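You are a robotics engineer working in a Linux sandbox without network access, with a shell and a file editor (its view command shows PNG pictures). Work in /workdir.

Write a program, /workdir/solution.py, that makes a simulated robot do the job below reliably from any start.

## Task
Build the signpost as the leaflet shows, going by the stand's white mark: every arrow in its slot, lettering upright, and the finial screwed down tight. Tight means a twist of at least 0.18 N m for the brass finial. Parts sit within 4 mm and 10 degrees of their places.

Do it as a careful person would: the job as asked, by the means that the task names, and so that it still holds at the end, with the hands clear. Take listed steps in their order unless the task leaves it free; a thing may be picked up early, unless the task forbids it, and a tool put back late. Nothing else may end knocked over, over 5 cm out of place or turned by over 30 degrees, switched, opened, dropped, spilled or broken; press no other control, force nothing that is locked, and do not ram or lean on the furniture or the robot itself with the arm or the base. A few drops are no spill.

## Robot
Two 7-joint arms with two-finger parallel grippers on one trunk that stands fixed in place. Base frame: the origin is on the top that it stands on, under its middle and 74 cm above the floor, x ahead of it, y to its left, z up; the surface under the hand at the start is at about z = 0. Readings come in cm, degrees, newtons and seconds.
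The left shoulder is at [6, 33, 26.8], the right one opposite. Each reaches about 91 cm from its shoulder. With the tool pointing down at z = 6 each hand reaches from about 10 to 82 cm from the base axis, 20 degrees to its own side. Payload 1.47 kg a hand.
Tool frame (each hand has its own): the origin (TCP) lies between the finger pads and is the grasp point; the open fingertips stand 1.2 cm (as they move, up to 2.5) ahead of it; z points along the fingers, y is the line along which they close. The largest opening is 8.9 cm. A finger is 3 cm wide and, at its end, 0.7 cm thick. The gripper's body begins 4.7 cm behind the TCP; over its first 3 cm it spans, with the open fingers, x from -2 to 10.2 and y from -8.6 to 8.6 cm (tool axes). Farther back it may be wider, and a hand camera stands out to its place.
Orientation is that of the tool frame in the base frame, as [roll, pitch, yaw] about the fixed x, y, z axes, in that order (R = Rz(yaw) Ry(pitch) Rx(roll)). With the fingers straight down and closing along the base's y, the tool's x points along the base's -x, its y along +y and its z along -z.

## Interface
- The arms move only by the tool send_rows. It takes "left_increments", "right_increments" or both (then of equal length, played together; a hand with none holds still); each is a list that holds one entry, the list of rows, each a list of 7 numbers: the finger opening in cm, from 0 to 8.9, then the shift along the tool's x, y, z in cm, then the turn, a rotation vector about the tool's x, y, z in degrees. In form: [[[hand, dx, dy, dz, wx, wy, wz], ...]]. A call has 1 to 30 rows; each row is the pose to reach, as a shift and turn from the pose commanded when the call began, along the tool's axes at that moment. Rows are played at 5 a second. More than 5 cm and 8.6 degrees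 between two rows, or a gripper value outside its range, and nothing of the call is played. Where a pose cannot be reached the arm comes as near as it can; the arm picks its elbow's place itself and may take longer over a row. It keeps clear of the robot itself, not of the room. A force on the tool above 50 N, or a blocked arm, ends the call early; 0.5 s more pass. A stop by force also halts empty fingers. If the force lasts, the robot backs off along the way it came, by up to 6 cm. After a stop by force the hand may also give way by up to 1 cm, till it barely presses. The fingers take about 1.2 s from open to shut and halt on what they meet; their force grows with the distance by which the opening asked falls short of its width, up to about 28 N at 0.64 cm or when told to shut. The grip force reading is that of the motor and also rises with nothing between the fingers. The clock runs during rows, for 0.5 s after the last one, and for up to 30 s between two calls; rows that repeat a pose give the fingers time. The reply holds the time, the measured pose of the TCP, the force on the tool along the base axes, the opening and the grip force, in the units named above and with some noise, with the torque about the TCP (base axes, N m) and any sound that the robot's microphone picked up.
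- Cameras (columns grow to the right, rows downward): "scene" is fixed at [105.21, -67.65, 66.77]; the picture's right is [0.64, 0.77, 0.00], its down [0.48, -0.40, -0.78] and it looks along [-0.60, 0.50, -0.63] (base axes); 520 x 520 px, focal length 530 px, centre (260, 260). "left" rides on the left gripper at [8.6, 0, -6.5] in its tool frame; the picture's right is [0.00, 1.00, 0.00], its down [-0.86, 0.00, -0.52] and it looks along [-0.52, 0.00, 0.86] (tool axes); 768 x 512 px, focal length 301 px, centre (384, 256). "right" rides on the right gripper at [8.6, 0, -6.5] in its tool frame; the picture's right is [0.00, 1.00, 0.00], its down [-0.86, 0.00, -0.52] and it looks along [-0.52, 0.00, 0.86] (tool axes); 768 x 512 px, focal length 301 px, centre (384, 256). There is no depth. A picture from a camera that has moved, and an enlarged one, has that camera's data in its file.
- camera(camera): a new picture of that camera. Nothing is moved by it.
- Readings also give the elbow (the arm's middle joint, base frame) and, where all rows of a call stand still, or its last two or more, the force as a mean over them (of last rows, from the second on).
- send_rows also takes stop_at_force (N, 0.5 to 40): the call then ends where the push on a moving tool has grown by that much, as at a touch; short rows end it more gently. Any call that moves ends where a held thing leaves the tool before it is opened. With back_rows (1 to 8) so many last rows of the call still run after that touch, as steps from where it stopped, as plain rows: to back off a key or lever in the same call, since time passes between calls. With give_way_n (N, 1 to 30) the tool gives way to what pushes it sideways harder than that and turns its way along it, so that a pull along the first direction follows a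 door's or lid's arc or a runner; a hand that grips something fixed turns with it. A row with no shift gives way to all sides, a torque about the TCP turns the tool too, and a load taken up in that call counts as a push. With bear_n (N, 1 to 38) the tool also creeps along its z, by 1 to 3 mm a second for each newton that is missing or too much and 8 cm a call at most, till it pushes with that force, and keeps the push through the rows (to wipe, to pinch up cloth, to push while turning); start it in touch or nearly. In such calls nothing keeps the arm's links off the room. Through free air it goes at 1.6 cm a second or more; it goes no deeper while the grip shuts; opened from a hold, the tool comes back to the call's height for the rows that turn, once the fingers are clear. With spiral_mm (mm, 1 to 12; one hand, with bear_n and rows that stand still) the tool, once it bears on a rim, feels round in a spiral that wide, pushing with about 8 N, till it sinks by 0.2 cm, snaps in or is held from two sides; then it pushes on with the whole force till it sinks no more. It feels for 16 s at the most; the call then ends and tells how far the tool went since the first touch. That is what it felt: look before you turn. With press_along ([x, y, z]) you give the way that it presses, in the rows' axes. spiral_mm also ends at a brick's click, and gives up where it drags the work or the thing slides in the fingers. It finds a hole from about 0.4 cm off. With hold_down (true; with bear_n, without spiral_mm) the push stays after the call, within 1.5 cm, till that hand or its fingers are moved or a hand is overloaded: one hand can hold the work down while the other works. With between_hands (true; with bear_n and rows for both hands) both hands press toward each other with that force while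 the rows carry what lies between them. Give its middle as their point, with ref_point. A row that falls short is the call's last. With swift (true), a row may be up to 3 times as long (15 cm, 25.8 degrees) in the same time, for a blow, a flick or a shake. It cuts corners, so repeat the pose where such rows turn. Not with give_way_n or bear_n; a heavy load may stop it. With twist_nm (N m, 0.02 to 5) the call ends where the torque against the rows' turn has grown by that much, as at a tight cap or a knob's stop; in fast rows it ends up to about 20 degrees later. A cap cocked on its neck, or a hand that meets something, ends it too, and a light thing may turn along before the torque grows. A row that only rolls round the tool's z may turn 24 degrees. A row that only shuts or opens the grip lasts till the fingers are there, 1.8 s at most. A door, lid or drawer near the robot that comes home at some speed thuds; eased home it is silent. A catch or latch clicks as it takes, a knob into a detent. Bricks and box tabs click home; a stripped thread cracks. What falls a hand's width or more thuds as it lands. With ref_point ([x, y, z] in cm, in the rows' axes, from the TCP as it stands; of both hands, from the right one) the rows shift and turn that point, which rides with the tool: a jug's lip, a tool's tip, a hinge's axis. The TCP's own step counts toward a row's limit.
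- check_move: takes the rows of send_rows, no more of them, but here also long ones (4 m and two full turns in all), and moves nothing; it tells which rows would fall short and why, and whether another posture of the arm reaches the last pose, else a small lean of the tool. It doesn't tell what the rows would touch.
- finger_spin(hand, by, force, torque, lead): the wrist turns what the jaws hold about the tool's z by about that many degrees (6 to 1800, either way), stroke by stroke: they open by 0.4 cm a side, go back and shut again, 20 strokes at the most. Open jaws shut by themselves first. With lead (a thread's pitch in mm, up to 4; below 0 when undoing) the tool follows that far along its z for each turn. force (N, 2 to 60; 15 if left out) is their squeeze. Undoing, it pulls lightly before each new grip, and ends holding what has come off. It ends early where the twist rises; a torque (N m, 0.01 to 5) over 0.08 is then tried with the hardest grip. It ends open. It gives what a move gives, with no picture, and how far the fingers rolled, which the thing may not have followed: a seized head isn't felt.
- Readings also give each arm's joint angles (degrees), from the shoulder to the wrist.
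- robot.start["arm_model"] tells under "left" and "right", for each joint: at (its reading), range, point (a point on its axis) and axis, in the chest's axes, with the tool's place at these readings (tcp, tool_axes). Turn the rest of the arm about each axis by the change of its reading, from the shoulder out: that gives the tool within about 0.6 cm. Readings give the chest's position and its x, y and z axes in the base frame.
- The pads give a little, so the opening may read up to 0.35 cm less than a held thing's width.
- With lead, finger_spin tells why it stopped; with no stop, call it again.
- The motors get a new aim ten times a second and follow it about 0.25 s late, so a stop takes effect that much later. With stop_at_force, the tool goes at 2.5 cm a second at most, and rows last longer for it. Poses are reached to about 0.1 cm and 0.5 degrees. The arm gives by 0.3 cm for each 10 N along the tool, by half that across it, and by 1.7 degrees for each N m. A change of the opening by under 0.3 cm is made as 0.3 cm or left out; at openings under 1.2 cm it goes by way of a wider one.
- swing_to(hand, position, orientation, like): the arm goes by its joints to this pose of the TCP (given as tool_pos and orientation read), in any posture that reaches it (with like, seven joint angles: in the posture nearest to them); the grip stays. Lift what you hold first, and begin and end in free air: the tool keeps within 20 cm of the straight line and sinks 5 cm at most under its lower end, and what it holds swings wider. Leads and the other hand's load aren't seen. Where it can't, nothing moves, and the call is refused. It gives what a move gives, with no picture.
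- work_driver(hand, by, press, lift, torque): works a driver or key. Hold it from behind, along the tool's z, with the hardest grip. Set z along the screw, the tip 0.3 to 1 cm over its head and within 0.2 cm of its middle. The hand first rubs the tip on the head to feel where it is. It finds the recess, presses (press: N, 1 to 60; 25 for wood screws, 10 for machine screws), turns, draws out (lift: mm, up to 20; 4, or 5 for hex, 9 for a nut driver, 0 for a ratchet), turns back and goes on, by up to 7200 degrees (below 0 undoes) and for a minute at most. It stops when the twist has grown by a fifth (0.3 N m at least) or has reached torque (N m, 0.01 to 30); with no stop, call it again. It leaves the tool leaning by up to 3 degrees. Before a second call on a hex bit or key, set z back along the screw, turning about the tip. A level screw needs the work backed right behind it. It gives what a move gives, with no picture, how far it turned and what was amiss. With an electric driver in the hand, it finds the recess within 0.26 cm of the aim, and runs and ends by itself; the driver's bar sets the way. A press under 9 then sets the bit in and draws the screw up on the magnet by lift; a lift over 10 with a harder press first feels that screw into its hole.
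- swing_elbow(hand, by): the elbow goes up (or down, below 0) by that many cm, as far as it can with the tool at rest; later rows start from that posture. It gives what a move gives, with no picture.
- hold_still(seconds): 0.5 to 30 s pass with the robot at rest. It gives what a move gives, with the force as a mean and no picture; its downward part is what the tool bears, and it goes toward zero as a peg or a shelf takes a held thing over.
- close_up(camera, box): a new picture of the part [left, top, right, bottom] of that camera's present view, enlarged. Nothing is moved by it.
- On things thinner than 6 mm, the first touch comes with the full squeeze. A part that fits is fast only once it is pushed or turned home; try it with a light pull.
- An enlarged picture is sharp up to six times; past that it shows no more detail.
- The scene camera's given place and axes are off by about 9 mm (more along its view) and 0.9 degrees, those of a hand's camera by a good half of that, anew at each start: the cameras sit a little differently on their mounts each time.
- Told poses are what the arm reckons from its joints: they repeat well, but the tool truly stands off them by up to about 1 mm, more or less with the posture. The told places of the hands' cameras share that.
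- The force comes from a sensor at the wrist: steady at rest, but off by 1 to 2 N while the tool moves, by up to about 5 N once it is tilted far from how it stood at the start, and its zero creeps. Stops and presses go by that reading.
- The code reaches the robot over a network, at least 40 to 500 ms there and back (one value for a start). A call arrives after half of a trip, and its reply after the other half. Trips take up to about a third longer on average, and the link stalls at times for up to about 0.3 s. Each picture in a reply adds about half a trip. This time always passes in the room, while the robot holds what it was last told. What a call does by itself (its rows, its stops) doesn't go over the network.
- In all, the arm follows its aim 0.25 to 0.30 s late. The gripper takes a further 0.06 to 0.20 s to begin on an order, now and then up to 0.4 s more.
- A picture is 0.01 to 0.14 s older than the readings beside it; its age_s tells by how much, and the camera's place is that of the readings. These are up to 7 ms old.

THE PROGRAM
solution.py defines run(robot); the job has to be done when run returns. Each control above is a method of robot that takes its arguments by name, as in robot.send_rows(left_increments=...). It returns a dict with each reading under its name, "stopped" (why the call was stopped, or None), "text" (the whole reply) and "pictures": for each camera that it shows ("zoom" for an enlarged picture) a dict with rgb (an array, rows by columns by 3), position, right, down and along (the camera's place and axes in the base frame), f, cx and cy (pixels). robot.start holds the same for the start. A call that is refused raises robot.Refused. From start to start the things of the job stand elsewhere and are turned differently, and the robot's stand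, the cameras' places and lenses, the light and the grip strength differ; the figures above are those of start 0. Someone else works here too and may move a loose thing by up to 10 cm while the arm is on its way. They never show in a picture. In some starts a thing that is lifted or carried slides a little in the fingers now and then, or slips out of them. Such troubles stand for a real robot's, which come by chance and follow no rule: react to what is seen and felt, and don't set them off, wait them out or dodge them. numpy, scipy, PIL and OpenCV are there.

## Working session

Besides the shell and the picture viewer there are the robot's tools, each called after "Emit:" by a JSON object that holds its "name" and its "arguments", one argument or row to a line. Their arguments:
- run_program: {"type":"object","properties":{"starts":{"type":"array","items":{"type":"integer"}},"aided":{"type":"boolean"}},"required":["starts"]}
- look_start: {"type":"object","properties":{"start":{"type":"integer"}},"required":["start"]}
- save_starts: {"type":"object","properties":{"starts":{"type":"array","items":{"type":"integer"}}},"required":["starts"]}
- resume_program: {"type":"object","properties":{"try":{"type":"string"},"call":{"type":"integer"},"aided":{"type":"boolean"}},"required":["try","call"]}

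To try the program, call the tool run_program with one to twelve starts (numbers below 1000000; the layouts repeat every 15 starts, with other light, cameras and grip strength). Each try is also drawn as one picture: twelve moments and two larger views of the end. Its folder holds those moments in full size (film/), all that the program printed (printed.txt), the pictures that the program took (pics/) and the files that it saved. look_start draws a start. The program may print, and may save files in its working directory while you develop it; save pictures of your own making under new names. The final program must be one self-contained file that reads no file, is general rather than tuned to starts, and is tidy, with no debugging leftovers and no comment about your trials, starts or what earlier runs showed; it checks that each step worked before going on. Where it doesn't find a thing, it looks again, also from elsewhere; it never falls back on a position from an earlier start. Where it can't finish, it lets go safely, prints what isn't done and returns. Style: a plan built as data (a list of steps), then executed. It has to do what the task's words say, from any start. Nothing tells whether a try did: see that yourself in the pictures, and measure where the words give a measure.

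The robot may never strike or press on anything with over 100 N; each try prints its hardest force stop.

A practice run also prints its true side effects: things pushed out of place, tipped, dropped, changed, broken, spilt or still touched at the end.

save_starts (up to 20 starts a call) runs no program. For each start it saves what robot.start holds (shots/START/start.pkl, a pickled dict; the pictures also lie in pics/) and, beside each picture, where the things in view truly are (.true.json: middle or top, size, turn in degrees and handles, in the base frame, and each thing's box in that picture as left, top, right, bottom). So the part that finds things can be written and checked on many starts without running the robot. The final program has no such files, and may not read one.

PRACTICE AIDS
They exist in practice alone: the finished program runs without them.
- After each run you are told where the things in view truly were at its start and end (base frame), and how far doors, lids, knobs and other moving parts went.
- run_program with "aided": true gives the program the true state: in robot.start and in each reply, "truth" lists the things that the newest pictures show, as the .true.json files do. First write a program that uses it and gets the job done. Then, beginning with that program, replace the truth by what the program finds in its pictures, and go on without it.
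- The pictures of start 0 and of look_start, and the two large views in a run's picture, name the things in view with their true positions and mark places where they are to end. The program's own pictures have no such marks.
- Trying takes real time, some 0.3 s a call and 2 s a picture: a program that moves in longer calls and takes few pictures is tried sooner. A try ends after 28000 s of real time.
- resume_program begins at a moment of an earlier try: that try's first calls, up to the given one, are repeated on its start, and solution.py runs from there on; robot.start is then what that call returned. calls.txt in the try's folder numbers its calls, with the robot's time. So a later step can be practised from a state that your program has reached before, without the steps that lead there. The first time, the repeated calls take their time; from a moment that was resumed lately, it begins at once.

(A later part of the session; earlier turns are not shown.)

```bash
cd /workdir && wc -l dev/src/*.py && grep -v '^[0-9 ]' runs/034_start116/log.txt | sed -n '1,220p' | cut -c1-220
```

```text
    11 dev/src/00_head.py
   139 dev/src/10_geometry.py
   329 dev/src/20_arm.py
   182 dev/src/30_shapes.py
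   178 dev/src/40_vision.py
   226 dev/src/45_search.py
    58 dev/src/48_lettering.py
   141 dev/src/50_scene.py
   392 dev/src/60_planner.py
    56 dev/src/65_plan.py
   170 dev/src/70_worker.py
   196 dev/src/80_handler.py
   301 dev/src/85_builder.py
     8 dev/src/90_run.py
  2387 total
fixed camera 0.8 0.75 422 [ 0.35  0.59  0.6   0.35 -0.54 -1.13]
tint [9.52 5.81 2.93] 0.55
#### saved v61 after call 61
SURVEY lacks {} mirages []
==== collar at 5.4 cm [ 67.41 -26.61   3.69] 1.6215330098334693 ('right', False, False)
sight collar 0.86 96 [ 0.12 -0.11  0.02 -0.04 -0.14 -0.06]
grip 3.01 3.0 20.3
hold collar 1 0.91 44 [ 0.02 -0.06 -0.21 -0.18 -0.02  0.16] loose 0.91 [ 0.02 -0.06 -0.21 -0.18 -0.02  0.16]
hold collar 1 0.88 44 [ 0.02 -0.06 -0.18 -0.03 -0.03  0.07] loose 0.91 [-0.11 -0.05 -0.07  0.02 -0.61  0.04]
stand 0.74 112 [-0.06  0.    0.   -0.01 -0.01  0.01]
hold collar 2 0.77 122 [ 0.02 -0.09 -0.18 -0.23  0.09  0.34] loose 0.77 [ 0.02 -0.09 -0.18 -0.23  0.09  0.34]
hold collar 2 0.86 112 [ 0.02 -0.09 -0.18 -0.41  0.09  0.28] loose 0.86 [ 0.02 -0.09 -0.18 -0.41  0.09  0.28]
socket 0.76 484 [ 0.01 -0.02  0.02  0.02 -0.03  0.02]
hold collar 2 0.87 109 [ 0.02 -0.08 -0.18 -0.3   0.1   0.27] loose 0.87 [ 0.02 -0.08 -0.18 -0.3   0.1   0.27]
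socket 0.79 613 [ 0.01 -0.01  0.02  0.03 -0.04  0.02]
RIM [ 0.   -0.08 -0.23  0.23 -0.15  0.02] [ 0.1 -0.6  0.9]
hold collar 2 0.82 90 [ 0.01 -0.07 -0.16 -0.27  0.1   0.05] loose 0.82 [ 0.01 -0.07 -0.16 -0.27  0.1   0.05]
FELT [ 0.02  0.03  9.35 -0.57 -0.07  0.06] [ 0.1 -0.3  0.6]
SEATED [ 0.05 -0.01  0.01 -0.4  -0.05  0.12] [-0.1 -0.4  1.1] [ 0.04  0.   -0.02]
left collar 0.84 86 [ 0.01  0.02 -0.06  0.12 -0.66 -0.22]
accept 0.84 0.07 0.7
#### saved s1 after call 99
==== block at 9.1 cm [ 55.32 -27.25   3.39] 1.7323830057774643 ('right', False, False)
sight block 0.82 215 [-0.05 -0.14  0.05  0.05 -0.03 -0.03]
grip 4.99 5.0 19.7
TROUBLE block at 9.1 cm the right arm was stopped: stopped in row 12 (right hand): the held thing left the tool; the commanded pose is now the measured one
accept 0.28 0.34 3.1
#### saved v136 after call 136
SURVEY lacks {} mirages []
==== block at 9.1 cm [ 52.63 -24.52   3.42] 1.96421943232996 ('right', False, False)
stand 0.66 131 [-0.13  0.02 -0.01  0.01 -0.02  0.4 ]
sight block 0.83 235 [-0.17  0.01  0.04 -0.06 -0.    0.06]
grip 4.99 5.0 19.9
hold block 1 0.83 68 [ 0.   -0.06 -0.06 -0.12  0.01  0.08] loose 0.83 [ 0.   -0.06 -0.06 -0.12  0.01  0.08]
hold block 1 0.9 68 [ 0.   -0.06 -0.06 -0.14  0.02  0.12] loose 0.9 [ 0.   -0.06 -0.06 -0.14  0.02  0.12]
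stand 0.73 133 [ 0.1  -0.01  0.01 -0.01 -0.01 -0.03]
hold block 2 0.94 223 [-0.01 -0.06 -0.04 -0.16  0.01  0.23] loose 0.94 [-0.01 -0.06 -0.04 -0.16  0.01  0.23]
hold block 2 0.92 232 [-0.01 -0.07 -0.03 -0.17  0.03  0.2 ] loose 0.92 [-0.01 -0.07 -0.03 -0.17  0.03  0.2 ]
socket 0.77 484 [-0.01 -0.02  0.05  0.03  0.03 -0.04]
hold block 2 0.95 220 [-0.01 -0.06 -0.04 -0.17  0.02  0.24] loose 0.95 [-0.01 -0.06 -0.04 -0.17  0.02  0.24]
socket 0.78 607 [-0.03 -0.03  0.07  0.04  0.03 -0.08]
RIM [ 0.03  0.02 -0.26  0.04 -0.12  0.08] [ 0.3 -1.  -0.2]
hold block 2 0.92 203 [-0.01 -0.06 -0.04 -0.16 -0.01  0.22] loose 0.92 [-0.01 -0.06 -0.04 -0.16 -0.01  0.22]
FELT [ 0.12  0.    7.94  0.21 -0.12 -0.09] [ 2.  -2.9  1.5]
SEATED [ 0.09 -0.    0.51  0.07 -0.19 -0.11] [ 2.5 -2.8 -0.9] [-0.01 -0.07 -0.06]
hold block 2 0.89 193 [-0.01 -0.07 -0.03 -0.19 -0.01  0.14] loose 0.89 [-0.01 -0.07 -0.03 -0.19 -0.01  0.14]
hold block 2 0.9 182 [-0.01 -0.07 -0.18 -0.35  0.05  0.04] loose 0.9 [-0.01 -0.07 -0.18 -0.35  0.05  0.04]
FELT [ 0.37 -0.08  0.    0.27  0.19  1.28] [5.8 2.7 4.3]
SEATED [ 0.3  -0.06  0.04  0.19  0.46  0.92] [ 0.7 -0.1  1.2] [ 0.02 -0.04 -0.07]
left block 0.88 168 [-0.1  -0.02  0.02  0.08 -0.28 -0.25]
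accept 0.88 0.27 0.2
#### saved s2 after call 181
==== yellow arrow at 9.3 cm [16.49  4.89  2.98] 2.9380880894481773 ('right', False, False)
sight yellow arrow 0.9 216 [-0.14  0.07  0.02 -0.1   0.   -0.06]
grip 1.22 1.2 19.5
hold yellow arrow 1 0.78 76 [-0.02 -0.07 -0.01 -0.03 -0.03  0.22] loose 0.82 [-0.01 -0.07  0.02 -0.01 -1.49  0.34]
hold yellow arrow 1 0.7 75 [-0.02 -0.07 -0.    0.06 -0.03 -0.06] loose 0.82 [ 0.14 -0.08  0.09 -0.19 -5.13  0.13]
stand 0.83 127 [-0.09 -0.19  0.    0.   -0.   -0.11]
hold yellow arrow 1 0.85 60 [ 0.   -0.07  0.01 -0.03 -0.02 -0.03] loose 0.88 [ 0.04 -0.06  0.21  0.13 -3.33  0.12]
hold yellow arrow 1 0.86 63 [ 0.01 -0.07  0.01 -0.   -0.01 -0.04] loose 0.86 [ 0.01 -0.07  0.01 -0.   -0.01 -0.04]
socket 0.71 417 [-0.25 -0.02  0.03  0.01  0.    0.27]
hold yellow arrow 1 0.85 59 [-0.01 -0.07  0.01 -0.02 -0.02 -0.08] loose 0.91 [ 0.06 -0.06  0.17  0.04 -3.83  0.06]
socket 0.74 532 [-0.25 -0.02  0.04  0.01  0.    0.24]
RIM [-0.   -0.01  0.5  -0.06 -0.05  0.14] [ 0.2 -0.2  0.5]
hold yellow arrow 1 0.82 56 [-0.02 -0.07 -0.03 -0.06  0.02  0.05] loose 0.85 [-0.01 -0.07 -0.1  -0.05  0.82  0.06]
FELT [ 0.01 -0.14 -0.23 -0.29  0.61 -1.81] [ 2.2 -1.3  0.9]
SEATED [ 0.05 -0.14 -0.3  -0.24  0.69 -1.91] [ 0.9 -1.5  0.8] [0.04 0.09 0.02]
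STRAIGHT 0.05013179458207359 -1.080379881509917 [ 0.01  0.02 -0.03 -0.03 -0.2   0.07] [ 0.2 -2.   0.7]
left yellow arrow 0.92 75 [0.06 0.   0.09 0.26 0.45 0.01]
accept 0.92 0.11 1.1
#### saved s3 after call 215
==== blue arrow at 9.3 cm [ 67.62 -32.07   3.02] 1.7284156459329845 ('right', False, False)
sight blue arrow 0.88 241 [ 0.05  0.1  -0.   -0.05 -0.01 -0.16]
grip 1.22 1.2 20.0
hold blue arrow 1 0.72 62 [-0.01 -0.07 -0.03  0.01 -0.03  0.04] loose 0.76 [-0.09 -0.07  0.07  0.01 -1.34  0.15]
hold blue arrow 1 0.73 62 [-0.02 -0.08 -0.03 -0.13 -0.08  0.  ] loose 0.81 [-0.01 -0.09 -0.01 -0.12 -1.1   0.05]
stand 0.83 120 [ 0.06 -0.05  0.   -0.   -0.01 -0.13]
hold blue arrow 2 0.82 114 [-0.01 -0.02  0.01  0.58 -0.02 -0.18] loose 0.82 [-0.01 -0.02  0.01  0.58 -0.02 -0.18]
hold blue arrow 2 0.89 116 [-0.01 -0.02  0.01  0.5   0.   -0.19] loose 0.89 [-0.01 -0.02  0.01  0.5   0.   -0.19]
socket 0.39 408 [-0.05  0.06  0.04 -0.02 -0.   -0.73]
TROUBLE blue arrow at 9.3 cm the stand is not where it was
tint [ 9.66 17.64  1.25] 0.68
#### saved v261 after call 261
SURVEY lacks {} mirages []
hold blue arrow 1 0.82 62 [ 0.02 -0.11  0.03 -0.24  0.07  0.13] loose 0.82 [ 0.02 -0.11  0.03 -0.24  0.07  0.13]
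stand 0.85 117 [-0.   -0.09  0.   -0.   -0.01 -0.28]
hold blue arrow 2 0.72 111 [ 0.01 -0.04  0.01  0.04  0.07 -0.16] loose 0.76 [-0.17 -0.03  0.24  0.13  2.05 -0.21]
hold blue arrow 2 0.72 119 [ 0.   -0.01  0.01  0.52  0.03 -0.37] loose 0.87 [-0.23 -0.02  0.3   0.38  2.53 -0.1 ]
SLID
socket 0.37 409 [-0.01  0.08  0.04 -0.01  0.   -0.07]
TROUBLE blue arrow at 9.3 cm the stand is not where it was
#### saved v290 after call 290
SURVEY lacks {} mirages []
hold blue arrow 1 0.63 61 [ 0.03 -0.04 -0.05 -0.34 -0.01  0.24] loose 0.76 [ 0.06 -0.06 -0.13 -0.37 -1.16  0.44]
stand 0.82 143 [ 0.04 -0.1   0.   -0.02 -0.   -0.22]
hold blue arrow 2 0.78 125 [-0.03  0.02  0.04  0.51 -0.12  0.22] loose 0.78 [-0.03  0.02  0.04  0.51 -0.12  0.22]
hold blue arrow 2 0.88 109 [-0.    0.    0.01  0.1  -0.12  0.06] loose 0.88 [-0.    0.    0.01  0.1  -0.12  0.06]
socket 0.36 409 [-0.11  0.04  0.04 -0.02 -0.    0.04]
TROUBLE blue arrow at 9.3 cm the stand is not where it was
#### saved v319 after call 319
SURVEY lacks {} mirages []
hold blue arrow 1 0.65 62 [ 0.06 -0.06 -0.1  -0.18 -0.1   0.12] loose 0.77 [ 0.05 -0.07 -0.13 -0.23 -1.18  0.33]
stand 0.82 143 [ 0.01 -0.11  0.   -0.01 -0.01 -0.21]
hold blue arrow 2 0.79 111 [-0.02  0.01  0.03  0.08 -0.05 -0.06] loose 0.79 [-0.02  0.01  0.03  0.08 -0.05 -0.06]
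hold blue arrow 2 0.86 120 [-0.03 -0.    0.05  0.09 -0.06  0.06] loose 0.86 [-0.03 -0.    0.05  0.09 -0.06  0.06]
socket 0.36 408 [-0.11  0.06  0.04 -0.02 -0.    0.13]
TROUBLE blue arrow at 9.3 cm the stand is not where it was
#### saved v348 after call 348
SURVEY lacks {} mirages []
hold blue arrow 1 0.65 62 [ 0.09 -0.06 -0.14 -0.36 -0.13  0.11] loose 0.76 [ 0.05 -0.06 -0.13 -0.28 -1.23  0.41]
stand 0.81 142 [ 0.02 -0.1   0.   -0.01 -0.02 -0.19]
hold blue arrow 2 0.79 110 [-0.01  0.    0.02 -0.09 -0.17 -0.1 ] loose 0.79 [-0.01  0.    0.02 -0.09 -0.17 -0.1 ]
hold blue arrow 2 0.87 121 [-0.02  0.01  0.02  0.2  -0.15 -0.05] loose 0.87 [-0.02  0.01  0.02  0.2  -0.15 -0.05]
socket 0.33 404 [-0.08  0.06  0.04 -0.02 -0.    0.19]
TROUBLE blue arrow at 9.3 cm the stand is not where it was
#### saved v377 after call 377
SURVEY lacks {} mirages []
hold blue arrow 1 0.78 61 [ 0.08 -0.07 -0.14 -0.45  0.07  0.45] loose 0.78 [ 0.08 -0.07 -0.14 -0.45  0.07  0.45]
stand 0.82 142 [-0.01 -0.13  0.01 -0.02 -0.01 -0.19]
hold blue arrow 2 0.78 127 [-0.06  0.02  0.06  0.47  0.38  0.24] loose 0.78 [-0.06  0.02  0.06  0.47  0.38  0.24]
hold blue arrow 2 0.84 127 [-0.06  0.01  0.05  0.12  0.48 -0.07] loose 0.84 [-0.06  0.01  0.05  0.12  0.48 -0.07]
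socket 0.34 405 [-0.08  0.08  0.04 -0.02 -0.    0.51]
TROUBLE blue arrow at 9.3 cm the stand is not where it was
#### saved v406 after call 406
SURVEY lacks {} mirages []
hold blue arrow 1 0.61 60 [-0.   -0.1  -0.01 -0.44  0.03  0.68] loose 0.69 [-0.39 -0.08  0.21 -0.37  9.31  0.58]
stand 0.8 147 [-0.01 -0.09  0.01 -0.01 -0.02 -0.16]
hold blue arrow 2 0.54 108 [-0.04 -0.01  0.04 -0.23  0.08 -0.03] loose 0.81 [-0.51 -0.06  0.36 -0.31  7.72  0.49]
SLID
hold blue arrow 2 0.81 140 [-0.03  0.01  0.04  0.07 -0.08 -0.03] loose 0.81 [-0.03  0.01  0.04  0.07 -0.08 -0.03]
socket 0.36 408 [-0.14  0.08  0.04 -0.03  0.    0.11]
TROUBLE blue arrow at 9.3 cm the stand is not where it was
#### saved v435 after call 435
SURVEY lacks {} mirages []
TROUBLE blue arrow at 9.3 cm the blue arrow can't be put in its place as it is held
stand 0.8 249 [ 0.    0.01  0.   -0.    0.   -0.03]
hold blue arrow 1 0.81 58 [ 0.03 -0.01 -0.06 -0.04 -0.06 -0.12] loose 0.88 [-0.22  0.01  0.13 -0.    0.68 -0.1 ]
left blue arrow 0.85 94 [-0.16  0.03 -0.01 -0.2   0.07  0.15]
```

```bash
cd /workdir && cat dev/src/85_builder.py dev/src/50_scene.py
```

```text
# ---------------------------------------------------------------- building the signpost

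TIGHT = 0.18                # the least twist (N m) of a tight finial,
FIRM = 0.27                 # and the twist that it is turned to
PATIENCE = 24               # the weight of the troubles after which a step is given up


def nearest_alike(kind, pose, to):
    """Of the poses that look the same as this one, the one that is turned least from another."""
    return max((pose @ alike for alike in SYMMETRIES[kind]), key=lambda twin: np.sum(twin[:3, :3] * to[:3, :3]))


class Builder(Handler):
    """Puts the parts in their places, step by step."""

    def sighting_poses(self, arm, planner, over, socket):
        """Two poses beside the one over the socket, from which the camera sees the socket well."""
        points = np.r_[skin(hand_boxes(arm.span), 0.8), apply(arm.hold, skin(arm.load.shape.bulk, 0.5))]
        blinds = hand_boxes(arm.span)[:10] + moved(arm.hold, arm.load.shape.bulk)
        sight, counts = unit(apply(over, CAMERA_AT) - apply(socket.pose, socket.shape.hull).mean(0)), {}
        for way in range(0, 360, 30):
            path = np.array([shift(*share * 4.5 * level(way)) @ over for share in np.linspace(0, 1, 6)])
            if planner.relief.margins(path, points).min() > 1:
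                counts[way] = len(arm.lens.outline(socket.shape, inv(path[-1]) @ socket.pose, blinds)[0])

        def merit(ways):
            return min(map(counts.get, ways)) * norm(np.cross(level(ways[0]) - level(ways[1]), sight)) ** 0.5

        ways = max(itertools.combinations(counts, 2), key=merit, default=counts)
        return [shift(*4.5 * level(way)) @ over for way in ways]

    def sight(self, arm, opening):
        """A view of an opening and the load, which also tells how the load sits."""
        middle = arm.load_pose[:3, 3]
        view = arm.picture(0.6 * opening + 0.4 * middle, 12 + 1.4 * norm(middle - opening))
        self.check_hold(arm, view)
        return view

    def find_seat(self, arm, step, socket, views):
        """Fits the post's tip, or the block that takes an arrow; returns the load's place by it."""
        stand, slotted = self.scene.stand, step.kind == "arrow"
        others = self.scene.blinds(socket.pose, arm.load, socket, stand)
        others += moved(stand.pose, stand.shape.solids) if slotted else []
        found = fit(socket.shape, socket.pose, views, others, (0.2, 0.2, 0.04, 0.1, 0.1, 2 if slotted else 0.2),
                    (0.25, 0.15, 0.1, 0.06))
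        log("socket", round(found.score, 2), found.count, to_step(inv(socket.pose) @ found.pose))
        if found.score < 0.45:
            raise Astray("the stand is not where it was")
        frame = nearest_alike("block", found.pose, stand.pose) @ shift(z=-step.block_height * slotted)
        seat = nearest_alike(step.kind, frame @ step.seat, arm.load_pose)
        return shift(*seat[:3, 3]) @ upright(seat)

    def line_up(self, arm, step):
        """Brings the load just over its opening, and looks at that from both sides; returns the socket and views."""
        thing, scene, planner = arm.load, self.scene, self.planner(arm.load)
        route = planner.way_down(arm, [scene.stand.pose @ step.seat])
        if route is None:
            raise Stuck(f"the {thing} can't be put in its place as it is held")
        seat = inv(scene.stand.pose) @ route.tool @ arm.hold
        self.approach(arm, route)
        self.vet(arm)
        self.check_hold(arm)
        self.check_scene(arm.picture(scene.stand.at + 10 * UP, 45))
        socket, seat = Thing("tip", scene.stand.pose), scene.stand.pose @ seat
        if step.kind == "arrow":
            socket = min(scene.all("block"), key=lambda block: norm(block.at - scene.stand.at - step.height * UP))
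        over = shift(z=step.entry + (3.3 if step.kind in ("collar", "block") else 1.5)) @ seat @ inv(arm.hold)
        arm.go(over, **GUARD)
        views = []
        for pose in self.sighting_poses(arm, planner, over, socket):
            arm.go(over, pose)
            views.append(self.sight(arm, apply(seat, step.lead) + step.entry * UP))
        arm.go(over)
        return socket, views

    def touch_down(self, arm, step, socket, views):
        """Lowers the load from over its opening to well within it; returns its place, and whether it met anything."""
        seat = self.find_seat(arm, step, socket, views)
        arm.go(shift(z=step.entry + 1.5 * HOVER) @ seat @ inv(arm.hold), stride=1, **GUARD)
        views.append(self.sight(arm, apply(arm.load_pose, step.lead)))
        seat = self.find_seat(arm, step, socket, views)
        arm.go(shift(z=step.entry + HOVER) @ seat @ inv(arm.hold), stride=0.5, **GUARD)
        met = arm.move(shift(z=-HOVER - 1.1) @ arm.aim, **FEEL)
        if met:
            log("RIM", to_step(inv(shift(z=step.entry) @ seat) @ arm.load_pose), arm.reading("ft_force"))
        return seat, bool(met)

    def feel_in(self, arm, force, radius):
        """Bears down and feels round; a load that stays on the rim may turn in the fingers by that."""
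        hold = arm.hold
        arm.feel_down(force, radius)
        self.check_hold(arm)
        if apart(hold, arm.hold)[1] > 5:
            raise Replan(f"the {arm.load} has turned in the fingers")

    def enter(self, arm, step):
        """Gets the load onto the post or into its slot, feeling round where it meets the rim; returns its place."""
        socket, views = self.line_up(arm, step)
        for radius in (2.5, 3.5, 4.5):
            seat, met = self.touch_down(arm, step, socket, views)
            if not met:
                return seat
            height = arm.pose[2, 3]
            self.feel_in(arm, 5, radius)
            log("FELT", to_step(inv(seat) @ arm.load_pose), arm.reading("ft_force"))
            if arm.pose[2, 3] < height - 0.5 and step.gap(arm.load_pose, seat) < step.entry - 0.6:
                return seat
            arm.go(shift(z=1.5 * HOVER) @ arm.aim, stride=0.5)
        raise Stuck(f"the {arm.load} won't go into its place")

    def insert(self, arm, step):
        """Slides the load down the post, or its slot, till it rests in its place; a jam is eased by turning it."""
        seat, slotted = self.enter(arm, step), step.kind == "arrow"

        def left():
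            return step.gap(arm.load_pose, seat)

        for jams in range(6):
            if left() < 2.5 or not arm.move(shift(z=HOVER - left()) @ arm.aim, **GUARD):
                arm.move(shift(z=-max(left(), 0) - 0.7) @ arm.aim, **FEEL)
            log("SEATED", to_step(inv(seat) @ arm.load_pose), arm.reading("ft_force"), arm.reading("wrist_torque"))
            if not -0.4 < left() < 0.25:
                self.check_hold(arm)
            if left() < 0.25 + 0.1 * jams:
                break
            pose = arm.load_pose
            eased = upright(pose) @ turn(y=-min(1 + jams, 3) * slotted) @ inv(pose)
            eased[:3, 3] = 0
            arm.move(about(apply(pose, step.lead + UP), eased) @ arm.aim)
            self.feel_in(arm, 6 + jams, 2.5)
            log("FELT", to_step(inv(seat) @ arm.load_pose), arm.reading("ft_force"))
        doubtful = slotted and not -0.4 < left() < 0.25
        if left() > 0.8 or slant(inv(seat) @ arm.load_pose) > 9 or (doubtful and not self.is_caught(arm, seat[:3, 0])):
            raise Stuck(f"the {arm.load} does not come to rest in its place")
        if slotted:
            self.straighten(arm, step, seat)

    def straighten(self, arm, step, seat):
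        """Turns a seated arrow, within its play, till it points exactly its way from the post."""
        post, pose = apply(seat, [-ARROW_OUT, 0, 0]), arm.load_pose
        way = self.scene.stand.pose @ step.seat
        aside = (post - pose[:3, 3]) @ way[:3, 1] * way[:3, 1]
        turning = turn(z=heading(way[:3, :3].T @ pose[:3, 0]))
        goal = shift(*aside) @ about(pose[:3, 3], inv(turning)) @ arm.aim
        if arm.move(goal, **FEEL):
            arm.move(goal, **FEEL)
        log("STRAIGHT", aside @ way[:3, 1], to_step(turning)[5], to_step(inv(goal) @ arm.pose), arm.reading("ft_force"))

    def start_thread(self, arm, step):
        """Gives the finial its first turn on the stud, and tries it with a light pull."""
        socket, views = self.line_up(arm, step)
        _, met = self.touch_down(arm, step, socket, views)
        if met:
            start, room = arm.aim, min(arm.limits[6, 1] - 15 - arm.joints[6], 260)
            arm.move(*[shift(z=-0.06 - PITCH * angle / 360) @ about(arm.load_pose[:3, 3], turn(z=-angle)) @ start
                       for angle in np.linspace(0, room, 38)])
            log("TURNED", room, arm.load_pose[:3, 3], arm.reading("ft_force"))
        if not (met and self.is_caught(arm, UP)):
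            raise Stuck("the finial doesn't take the thread")

    def twist(self, arm):
        """Turns the finial with the hardest grip; returns the twist that it bears."""
        def torque():
            return arm.reading("wrist_torque")[2]

        zero = np.mean([arm.set_grip(arm.grip) or torque() for _ in range(5)])
        start, twists = arm.aim, []
        arm.set_grip(0)
        while len(twists) < 14 and np.mean([0, 0, *twists][-2:]) < FIRM:
            arm.move(arm.aim @ turn(z=1.5))
            twists.append(torque() - zero)
        arm.set_grip(arm.span + SPARE)
        arm.go(start)
        log("TWISTS", np.array(twists))
        return max(np.mean(twists[-2:]) * (len(twists) < 14), np.mean(twists[-8:]))

    def screw(self, arm, step):
        """Screws the finial down and tight."""
        self.start_thread(arm, step)
        for _ in range(7):
            stopped = arm.spin(1000, FIRM)
            log("SPUN", stopped, arm.load_pose[2, 3], arm.reading("ft_force"))
            if stopped or arm.load_pose[2, 3] < step.height - 0.2:
                twist = self.twist(arm)
                print(f"the finial bears a twist of {twist:.2f} N m")
                if twist >= TIGHT:
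                    return
        print("not done: the finial is not tight")

    def mount(self, arm, step):
        """Puts the load in its place on the stand, and sees that it sits there."""
        thing = arm.load
        (self.screw if step.kind == "finial" else self.insert)(arm, step)
        thing.seat = step.seat
        found = self.let_go(arm)
        if not self.accept(step, thing, found) and not self.find_seated(step, thing):
            raise Astray(f"the {thing} is not in its place")

    def accept(self, step, thing, found):
        """Counts a part as mounted if its fit shows it in its place."""
        stand = self.scene.stand.pose
        seat = nearest_alike(step.kind, stand @ step.seat, found.pose)
        distance, angle = norm(apply(seat, step.lead) - apply(found.pose, step.lead)), slant(inv(seat) @ found.pose)
        log("accept", round(found.score, 2), round(distance, 2), round(angle, 1))
        if found.score < 0.55 or distance > 0.38 or angle > 9:
            return False
        thing.pose = shift(*found.pose[:2, 3], seat[2, 3]) @ upright(found.pose)
        thing.seat = inv(stand) @ thing.pose
        return True

    def find_seated(self, step, thing):
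        """Looks whether a part that has left the fingers is in its place; if not, it counts as lost."""
        thing.pose, thing.seat = self.scene.stand.pose @ step.seat, step.seat
        self.scene.things.remove(thing)
        self.ready(self.right)
        if not self.accept(step, thing, self.scene.confirm(thing, self.close_views(thing, []), 0.3)):
            return False
        self.scene.things.append(thing)
        return True

    def next_leg(self, step):
        """The part for a step, and its next carry."""
        scene = self.scene
        things = [thing for thing in scene.loose(step.kind) if thing.colour == step.colour]
        if not things:
            raise Astray(f"no {step.name} is to be seen")
        for thing in sorted(things, key=lambda thing: norm(thing.at - scene.stand.at)):
            planner = self.planner(thing)
            leg = planner.next_leg(scene.stand.pose @ step.seat)
            log("====", step, thing.at, planner.cost, leg and (leg.arm.name, leg.pushed, leg.stage is not None))
            if leg:
                return thing, leg
        raise Astray(f"there is no way to take hold of the {step.name}")

    def is_done(self, step):
        return any(thing.seat is not None and norm(thing.seat[:3, 3] - step.seat[:3, 3]) < 1
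                   for thing in self.scene.all(step.kind))

    def perform(self, step):
        """Brings a part to its place, setting it down on the way where it needs a new grasp."""
        for arm in self.arms:
            if arm.load:
                self.ready(arm)
                self.mount(arm, step)
        for _ in range(7):
            if self.is_done(step):
                return
            thing, leg = self.next_leg(step)
            self.ready(leg.arm)
            if leg.pushed:
                self.push(thing, leg)
                continue
            self.fetch(thing, leg)
            if leg.stage is None:
                self.mount(leg.arm, step)
            else:
                self.set_down(leg.arm, [leg.stage])
        raise Trouble(f"the {step.name} is getting no nearer to its place")

    def recover(self, step, trouble):
        """Gets the hands clear after a trouble, and the scene up to date."""
        for arm in self.arms:
            lost = arm.load if arm.load and not arm.grips_load else None
            if lost:
                arm.load = None
            self.rise(arm)
            if lost:
                self.find_seated(step, lost)
        if not isinstance(trouble, (Replan, Stuck)):
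            self.survey()
        for arm in self.arms:
            if arm.load and isinstance(trouble, Stuck):
                self.ready(arm)
                self.put_aside(arm)

    def achieve(self, step, trouble=None):
        """Performs a step, and tries again where something goes wrong; tells whether it is done."""
        patience = PATIENCE
        while patience > 0:
            try:
                if trouble:
                    self.recover(step, trouble)
                self.perform(step)
                return True
            except self.mishaps as new:
                trouble, patience = new, patience - getattr(new, "weight", Trouble.weight)
                print(f"{step}: {trouble}")
                log("TROUBLE", step, trouble)
        return False

    def finish(self):
        """Sets down what is still held, and takes the hands away."""
        for arm in self.arms:
            try:
                self.rise(arm)
                if arm.load and arm.grips_load:
                    self.ready(arm)
                    self.put_aside(arm)
                self.park(arm)
            except self.mishaps as trouble:
                print(trouble)
# ---------------------------------------------------------------- what is on the table

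COUNTS = {"board": 2, "block": 4, "arrow": 9, "roof": 1, "collar": 1, "finial": 1}
# The rounds of a search: which kinds, how many of their ways to lie, whether tipped too, and the score asked.
SEARCHES = [(["board"], 1, False, 0.45), (PARTS[:4], 1, False, 0.68), (PARTS, 3, False, 0.68),
            (PARTS, 3, True, 0.6), (PARTS, 3, True, 0.42)]


@dataclass(eq=False)
class Thing:
    kind: str
    pose: np.ndarray
    sure: bool = True           # whether its pose is beyond doubt, an arrow's top and bottom included
    colour: str = ""
    seat: np.ndarray = None     # its pose in the stand's frame, once it is on the stand

    def __str__(self):
        return f"{self.colour} {self.kind}".strip()

    @property
    def shape(self):
        return SHAPES[self.kind]

    @property
    def at(self):
        return self.pose[:3, 3]

    @property
    def low(self):
        return lowest(self.kind, self.pose)

    @property
    def bulk(self):
        return moved(self.pose, self.shape.bulk)


class Scene:
    """The things as they were last seen."""

    def __init__(self):
        self.things = []
        self.mirages = []       # what looked like a part, but was none when seen closely

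    def all(self, *kinds):
        return [thing for thing in self.things if thing.kind in kinds]

    def loose(self, *kinds):
        return [thing for thing in self.all(*kinds) if thing.seat is None]

    @property
    def stand(self):
        return next(iter(self.all("stand")), None)

    def put_stand(self, pose):
        self.stand.pose = pose
        for thing in self.things:
            if thing.seat is not None:
                thing.pose = pose @ thing.seat

    def bulk(self, *but):
        """The room that is taken, as boxes."""
        return TRUNK + [part for thing in self.things if thing not in but for part in thing.bulk]

    def tall(self, *but):
        """The boxes that an arm's links might meet."""
        return [part for part in self.bulk(*but) if corners([part])[:, 2].max() > 6.5]

    def blinds(self, pose, *but):
        """The boxes that may hide a thing at that pose."""
        near = [thing for thing in self.things if thing not in but and
                (thing.kind in ("stand", "board", "leaflet") or norm(thing.at - pose[:3, 3]) < 14 + thing.at[2])]
        return TRUNK[:2] + [part for thing in near for part in thing.bulk]

    def lacking(self, kind):
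        return COUNTS[kind] - len(self.all(kind))

    def fits_in(self, kind, pose):
        """Whether a thing could be there, with all the others where they are."""
        if any(mirage.kind == kind and norm(mirage.at - pose[:3, 3]) < 1.5 for mirage in self.mirages):
            return False
        inner = apply(pose, 0.7 * SHAPES[kind].hull)
        inner = np.r_[inner, (inner + pose[:3, 3]) / 2, [pose[:3, 3]]]
        return inner[:, 2].min() > -0.1 and distances(inner, self.bulk()).min() > -0.1

    def confirm(self, thing, views, radius=0.5):
        """Fits a thing that was seen before; returns the fit."""
        others = self.blinds(thing.pose, thing)
        if thing.kind not in PARTS:
            return align(thing.shape, thing.pose, views, radius, others, slack=(0.3, 0.3, 0.05, 0.05, 0.05, 0.5),
                         reaches=(0.4, 0.3, 0.2, 0.12))
        found = align(thing.shape, thing.pose, views, radius, others, slack=(0.3, 0.3, 0.3, 3, 3, 3))
        return found if thing.seat is not None else laid_flat(thing.kind, found, views, others)

    def tint(self, pose, half, views, *but):
        """The logarithms of the colour of a box's upper face over those of the boards."""
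        wood = [paint(*board.bulk[0], views, self.bulk(board)) for board in self.all("board")]
        return paint(pose, half, views, self.blinds(pose, *but)) - np.mean(wood or 0, axis=0)

    def looks_right(self, kind, pose, views):
        """Whether a thing has the colour of its kind, where that is telling: the finial is of brass."""
        if kind != "finial":
            return True
        red, _, blue = self.tint(shift(*apply(pose, BALL_AT * UP)), (0.9, 0.9, 1.0), views)
        log("tint", pose[:3, 3], round(red - blue, 2))
        return red - blue > -0.15

    def discover(self, views):
        """Searches the views for the things that are lacking, the plainly lying ones first."""
        for kinds, ways, tipped, enough in SEARCHES:
            kinds, boards = [kind for kind in kinds if self.lacking(kind)], self.all("board")
            if not kinds:
                continue
            space = EdgeSpace(views, 0.3, [board.pose for board in boards], self.bulk(*boards))
            candidates = [(kind, refine(kind, pose, views, self.blinds(pose)))
                          for kind in kinds for lying in LYING[kind][:ways]
                          for pose in space.peaks(kind, lying, tipped, self.lacking(kind) + len(self.mirages) + 2)]
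            for kind, found in sorted(candidates, key=lambda candidate: -candidate[1].score):
                if (found.score > enough and self.lacking(kind) and self.fits_in(kind, found.pose)
                        and self.looks_right(kind, found.pose, views)):
                    plain = kind != "arrow" and found.score > 0.72 and slant(found.pose) < 1
                    self.things.append(Thing(kind, found.pose, sure=plain or kind == "board"))

    def name_arrows(self, views):
        """Gives the arrows that have no colour yet those that are left over."""
        arrows = [arrow for arrow in self.all("arrow") if not arrow.colour]
        colours = [colour for colour in ARROWS if all(arrow.colour != colour for arrow in self.all("arrow"))]
        paints = [self.tint(arrow.pose, (4.7, 0.6, 1.3), views, arrow) for arrow in arrows]
        gaps = np.array([[norm(seen - ARROWS[colour][1]) for colour in colours] for seen in paints])
        for row, column in zip(*linear_sum_assignment(gaps)) if arrows else ():
            arrows[row].colour = colours[column]

    def settle(self, thing, views):
        """Makes sure of a part from close views; an arrow's word tells its top from its bottom."""
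        others = self.blinds(thing.pose, thing)
        found = refine(thing.kind, thing.pose, views, others)
        if found.score < 0.58:
            return
        thing.pose, thing.sure = found.pose, True
        if thing.kind == "arrow":
            margin = uprightness(ARROWS[thing.colour][0], thing.pose, views, others)
            thing.pose, thing.sure = thing.pose @ turn(x=180 * (margin < 0)), abs(margin) > 0.3
```

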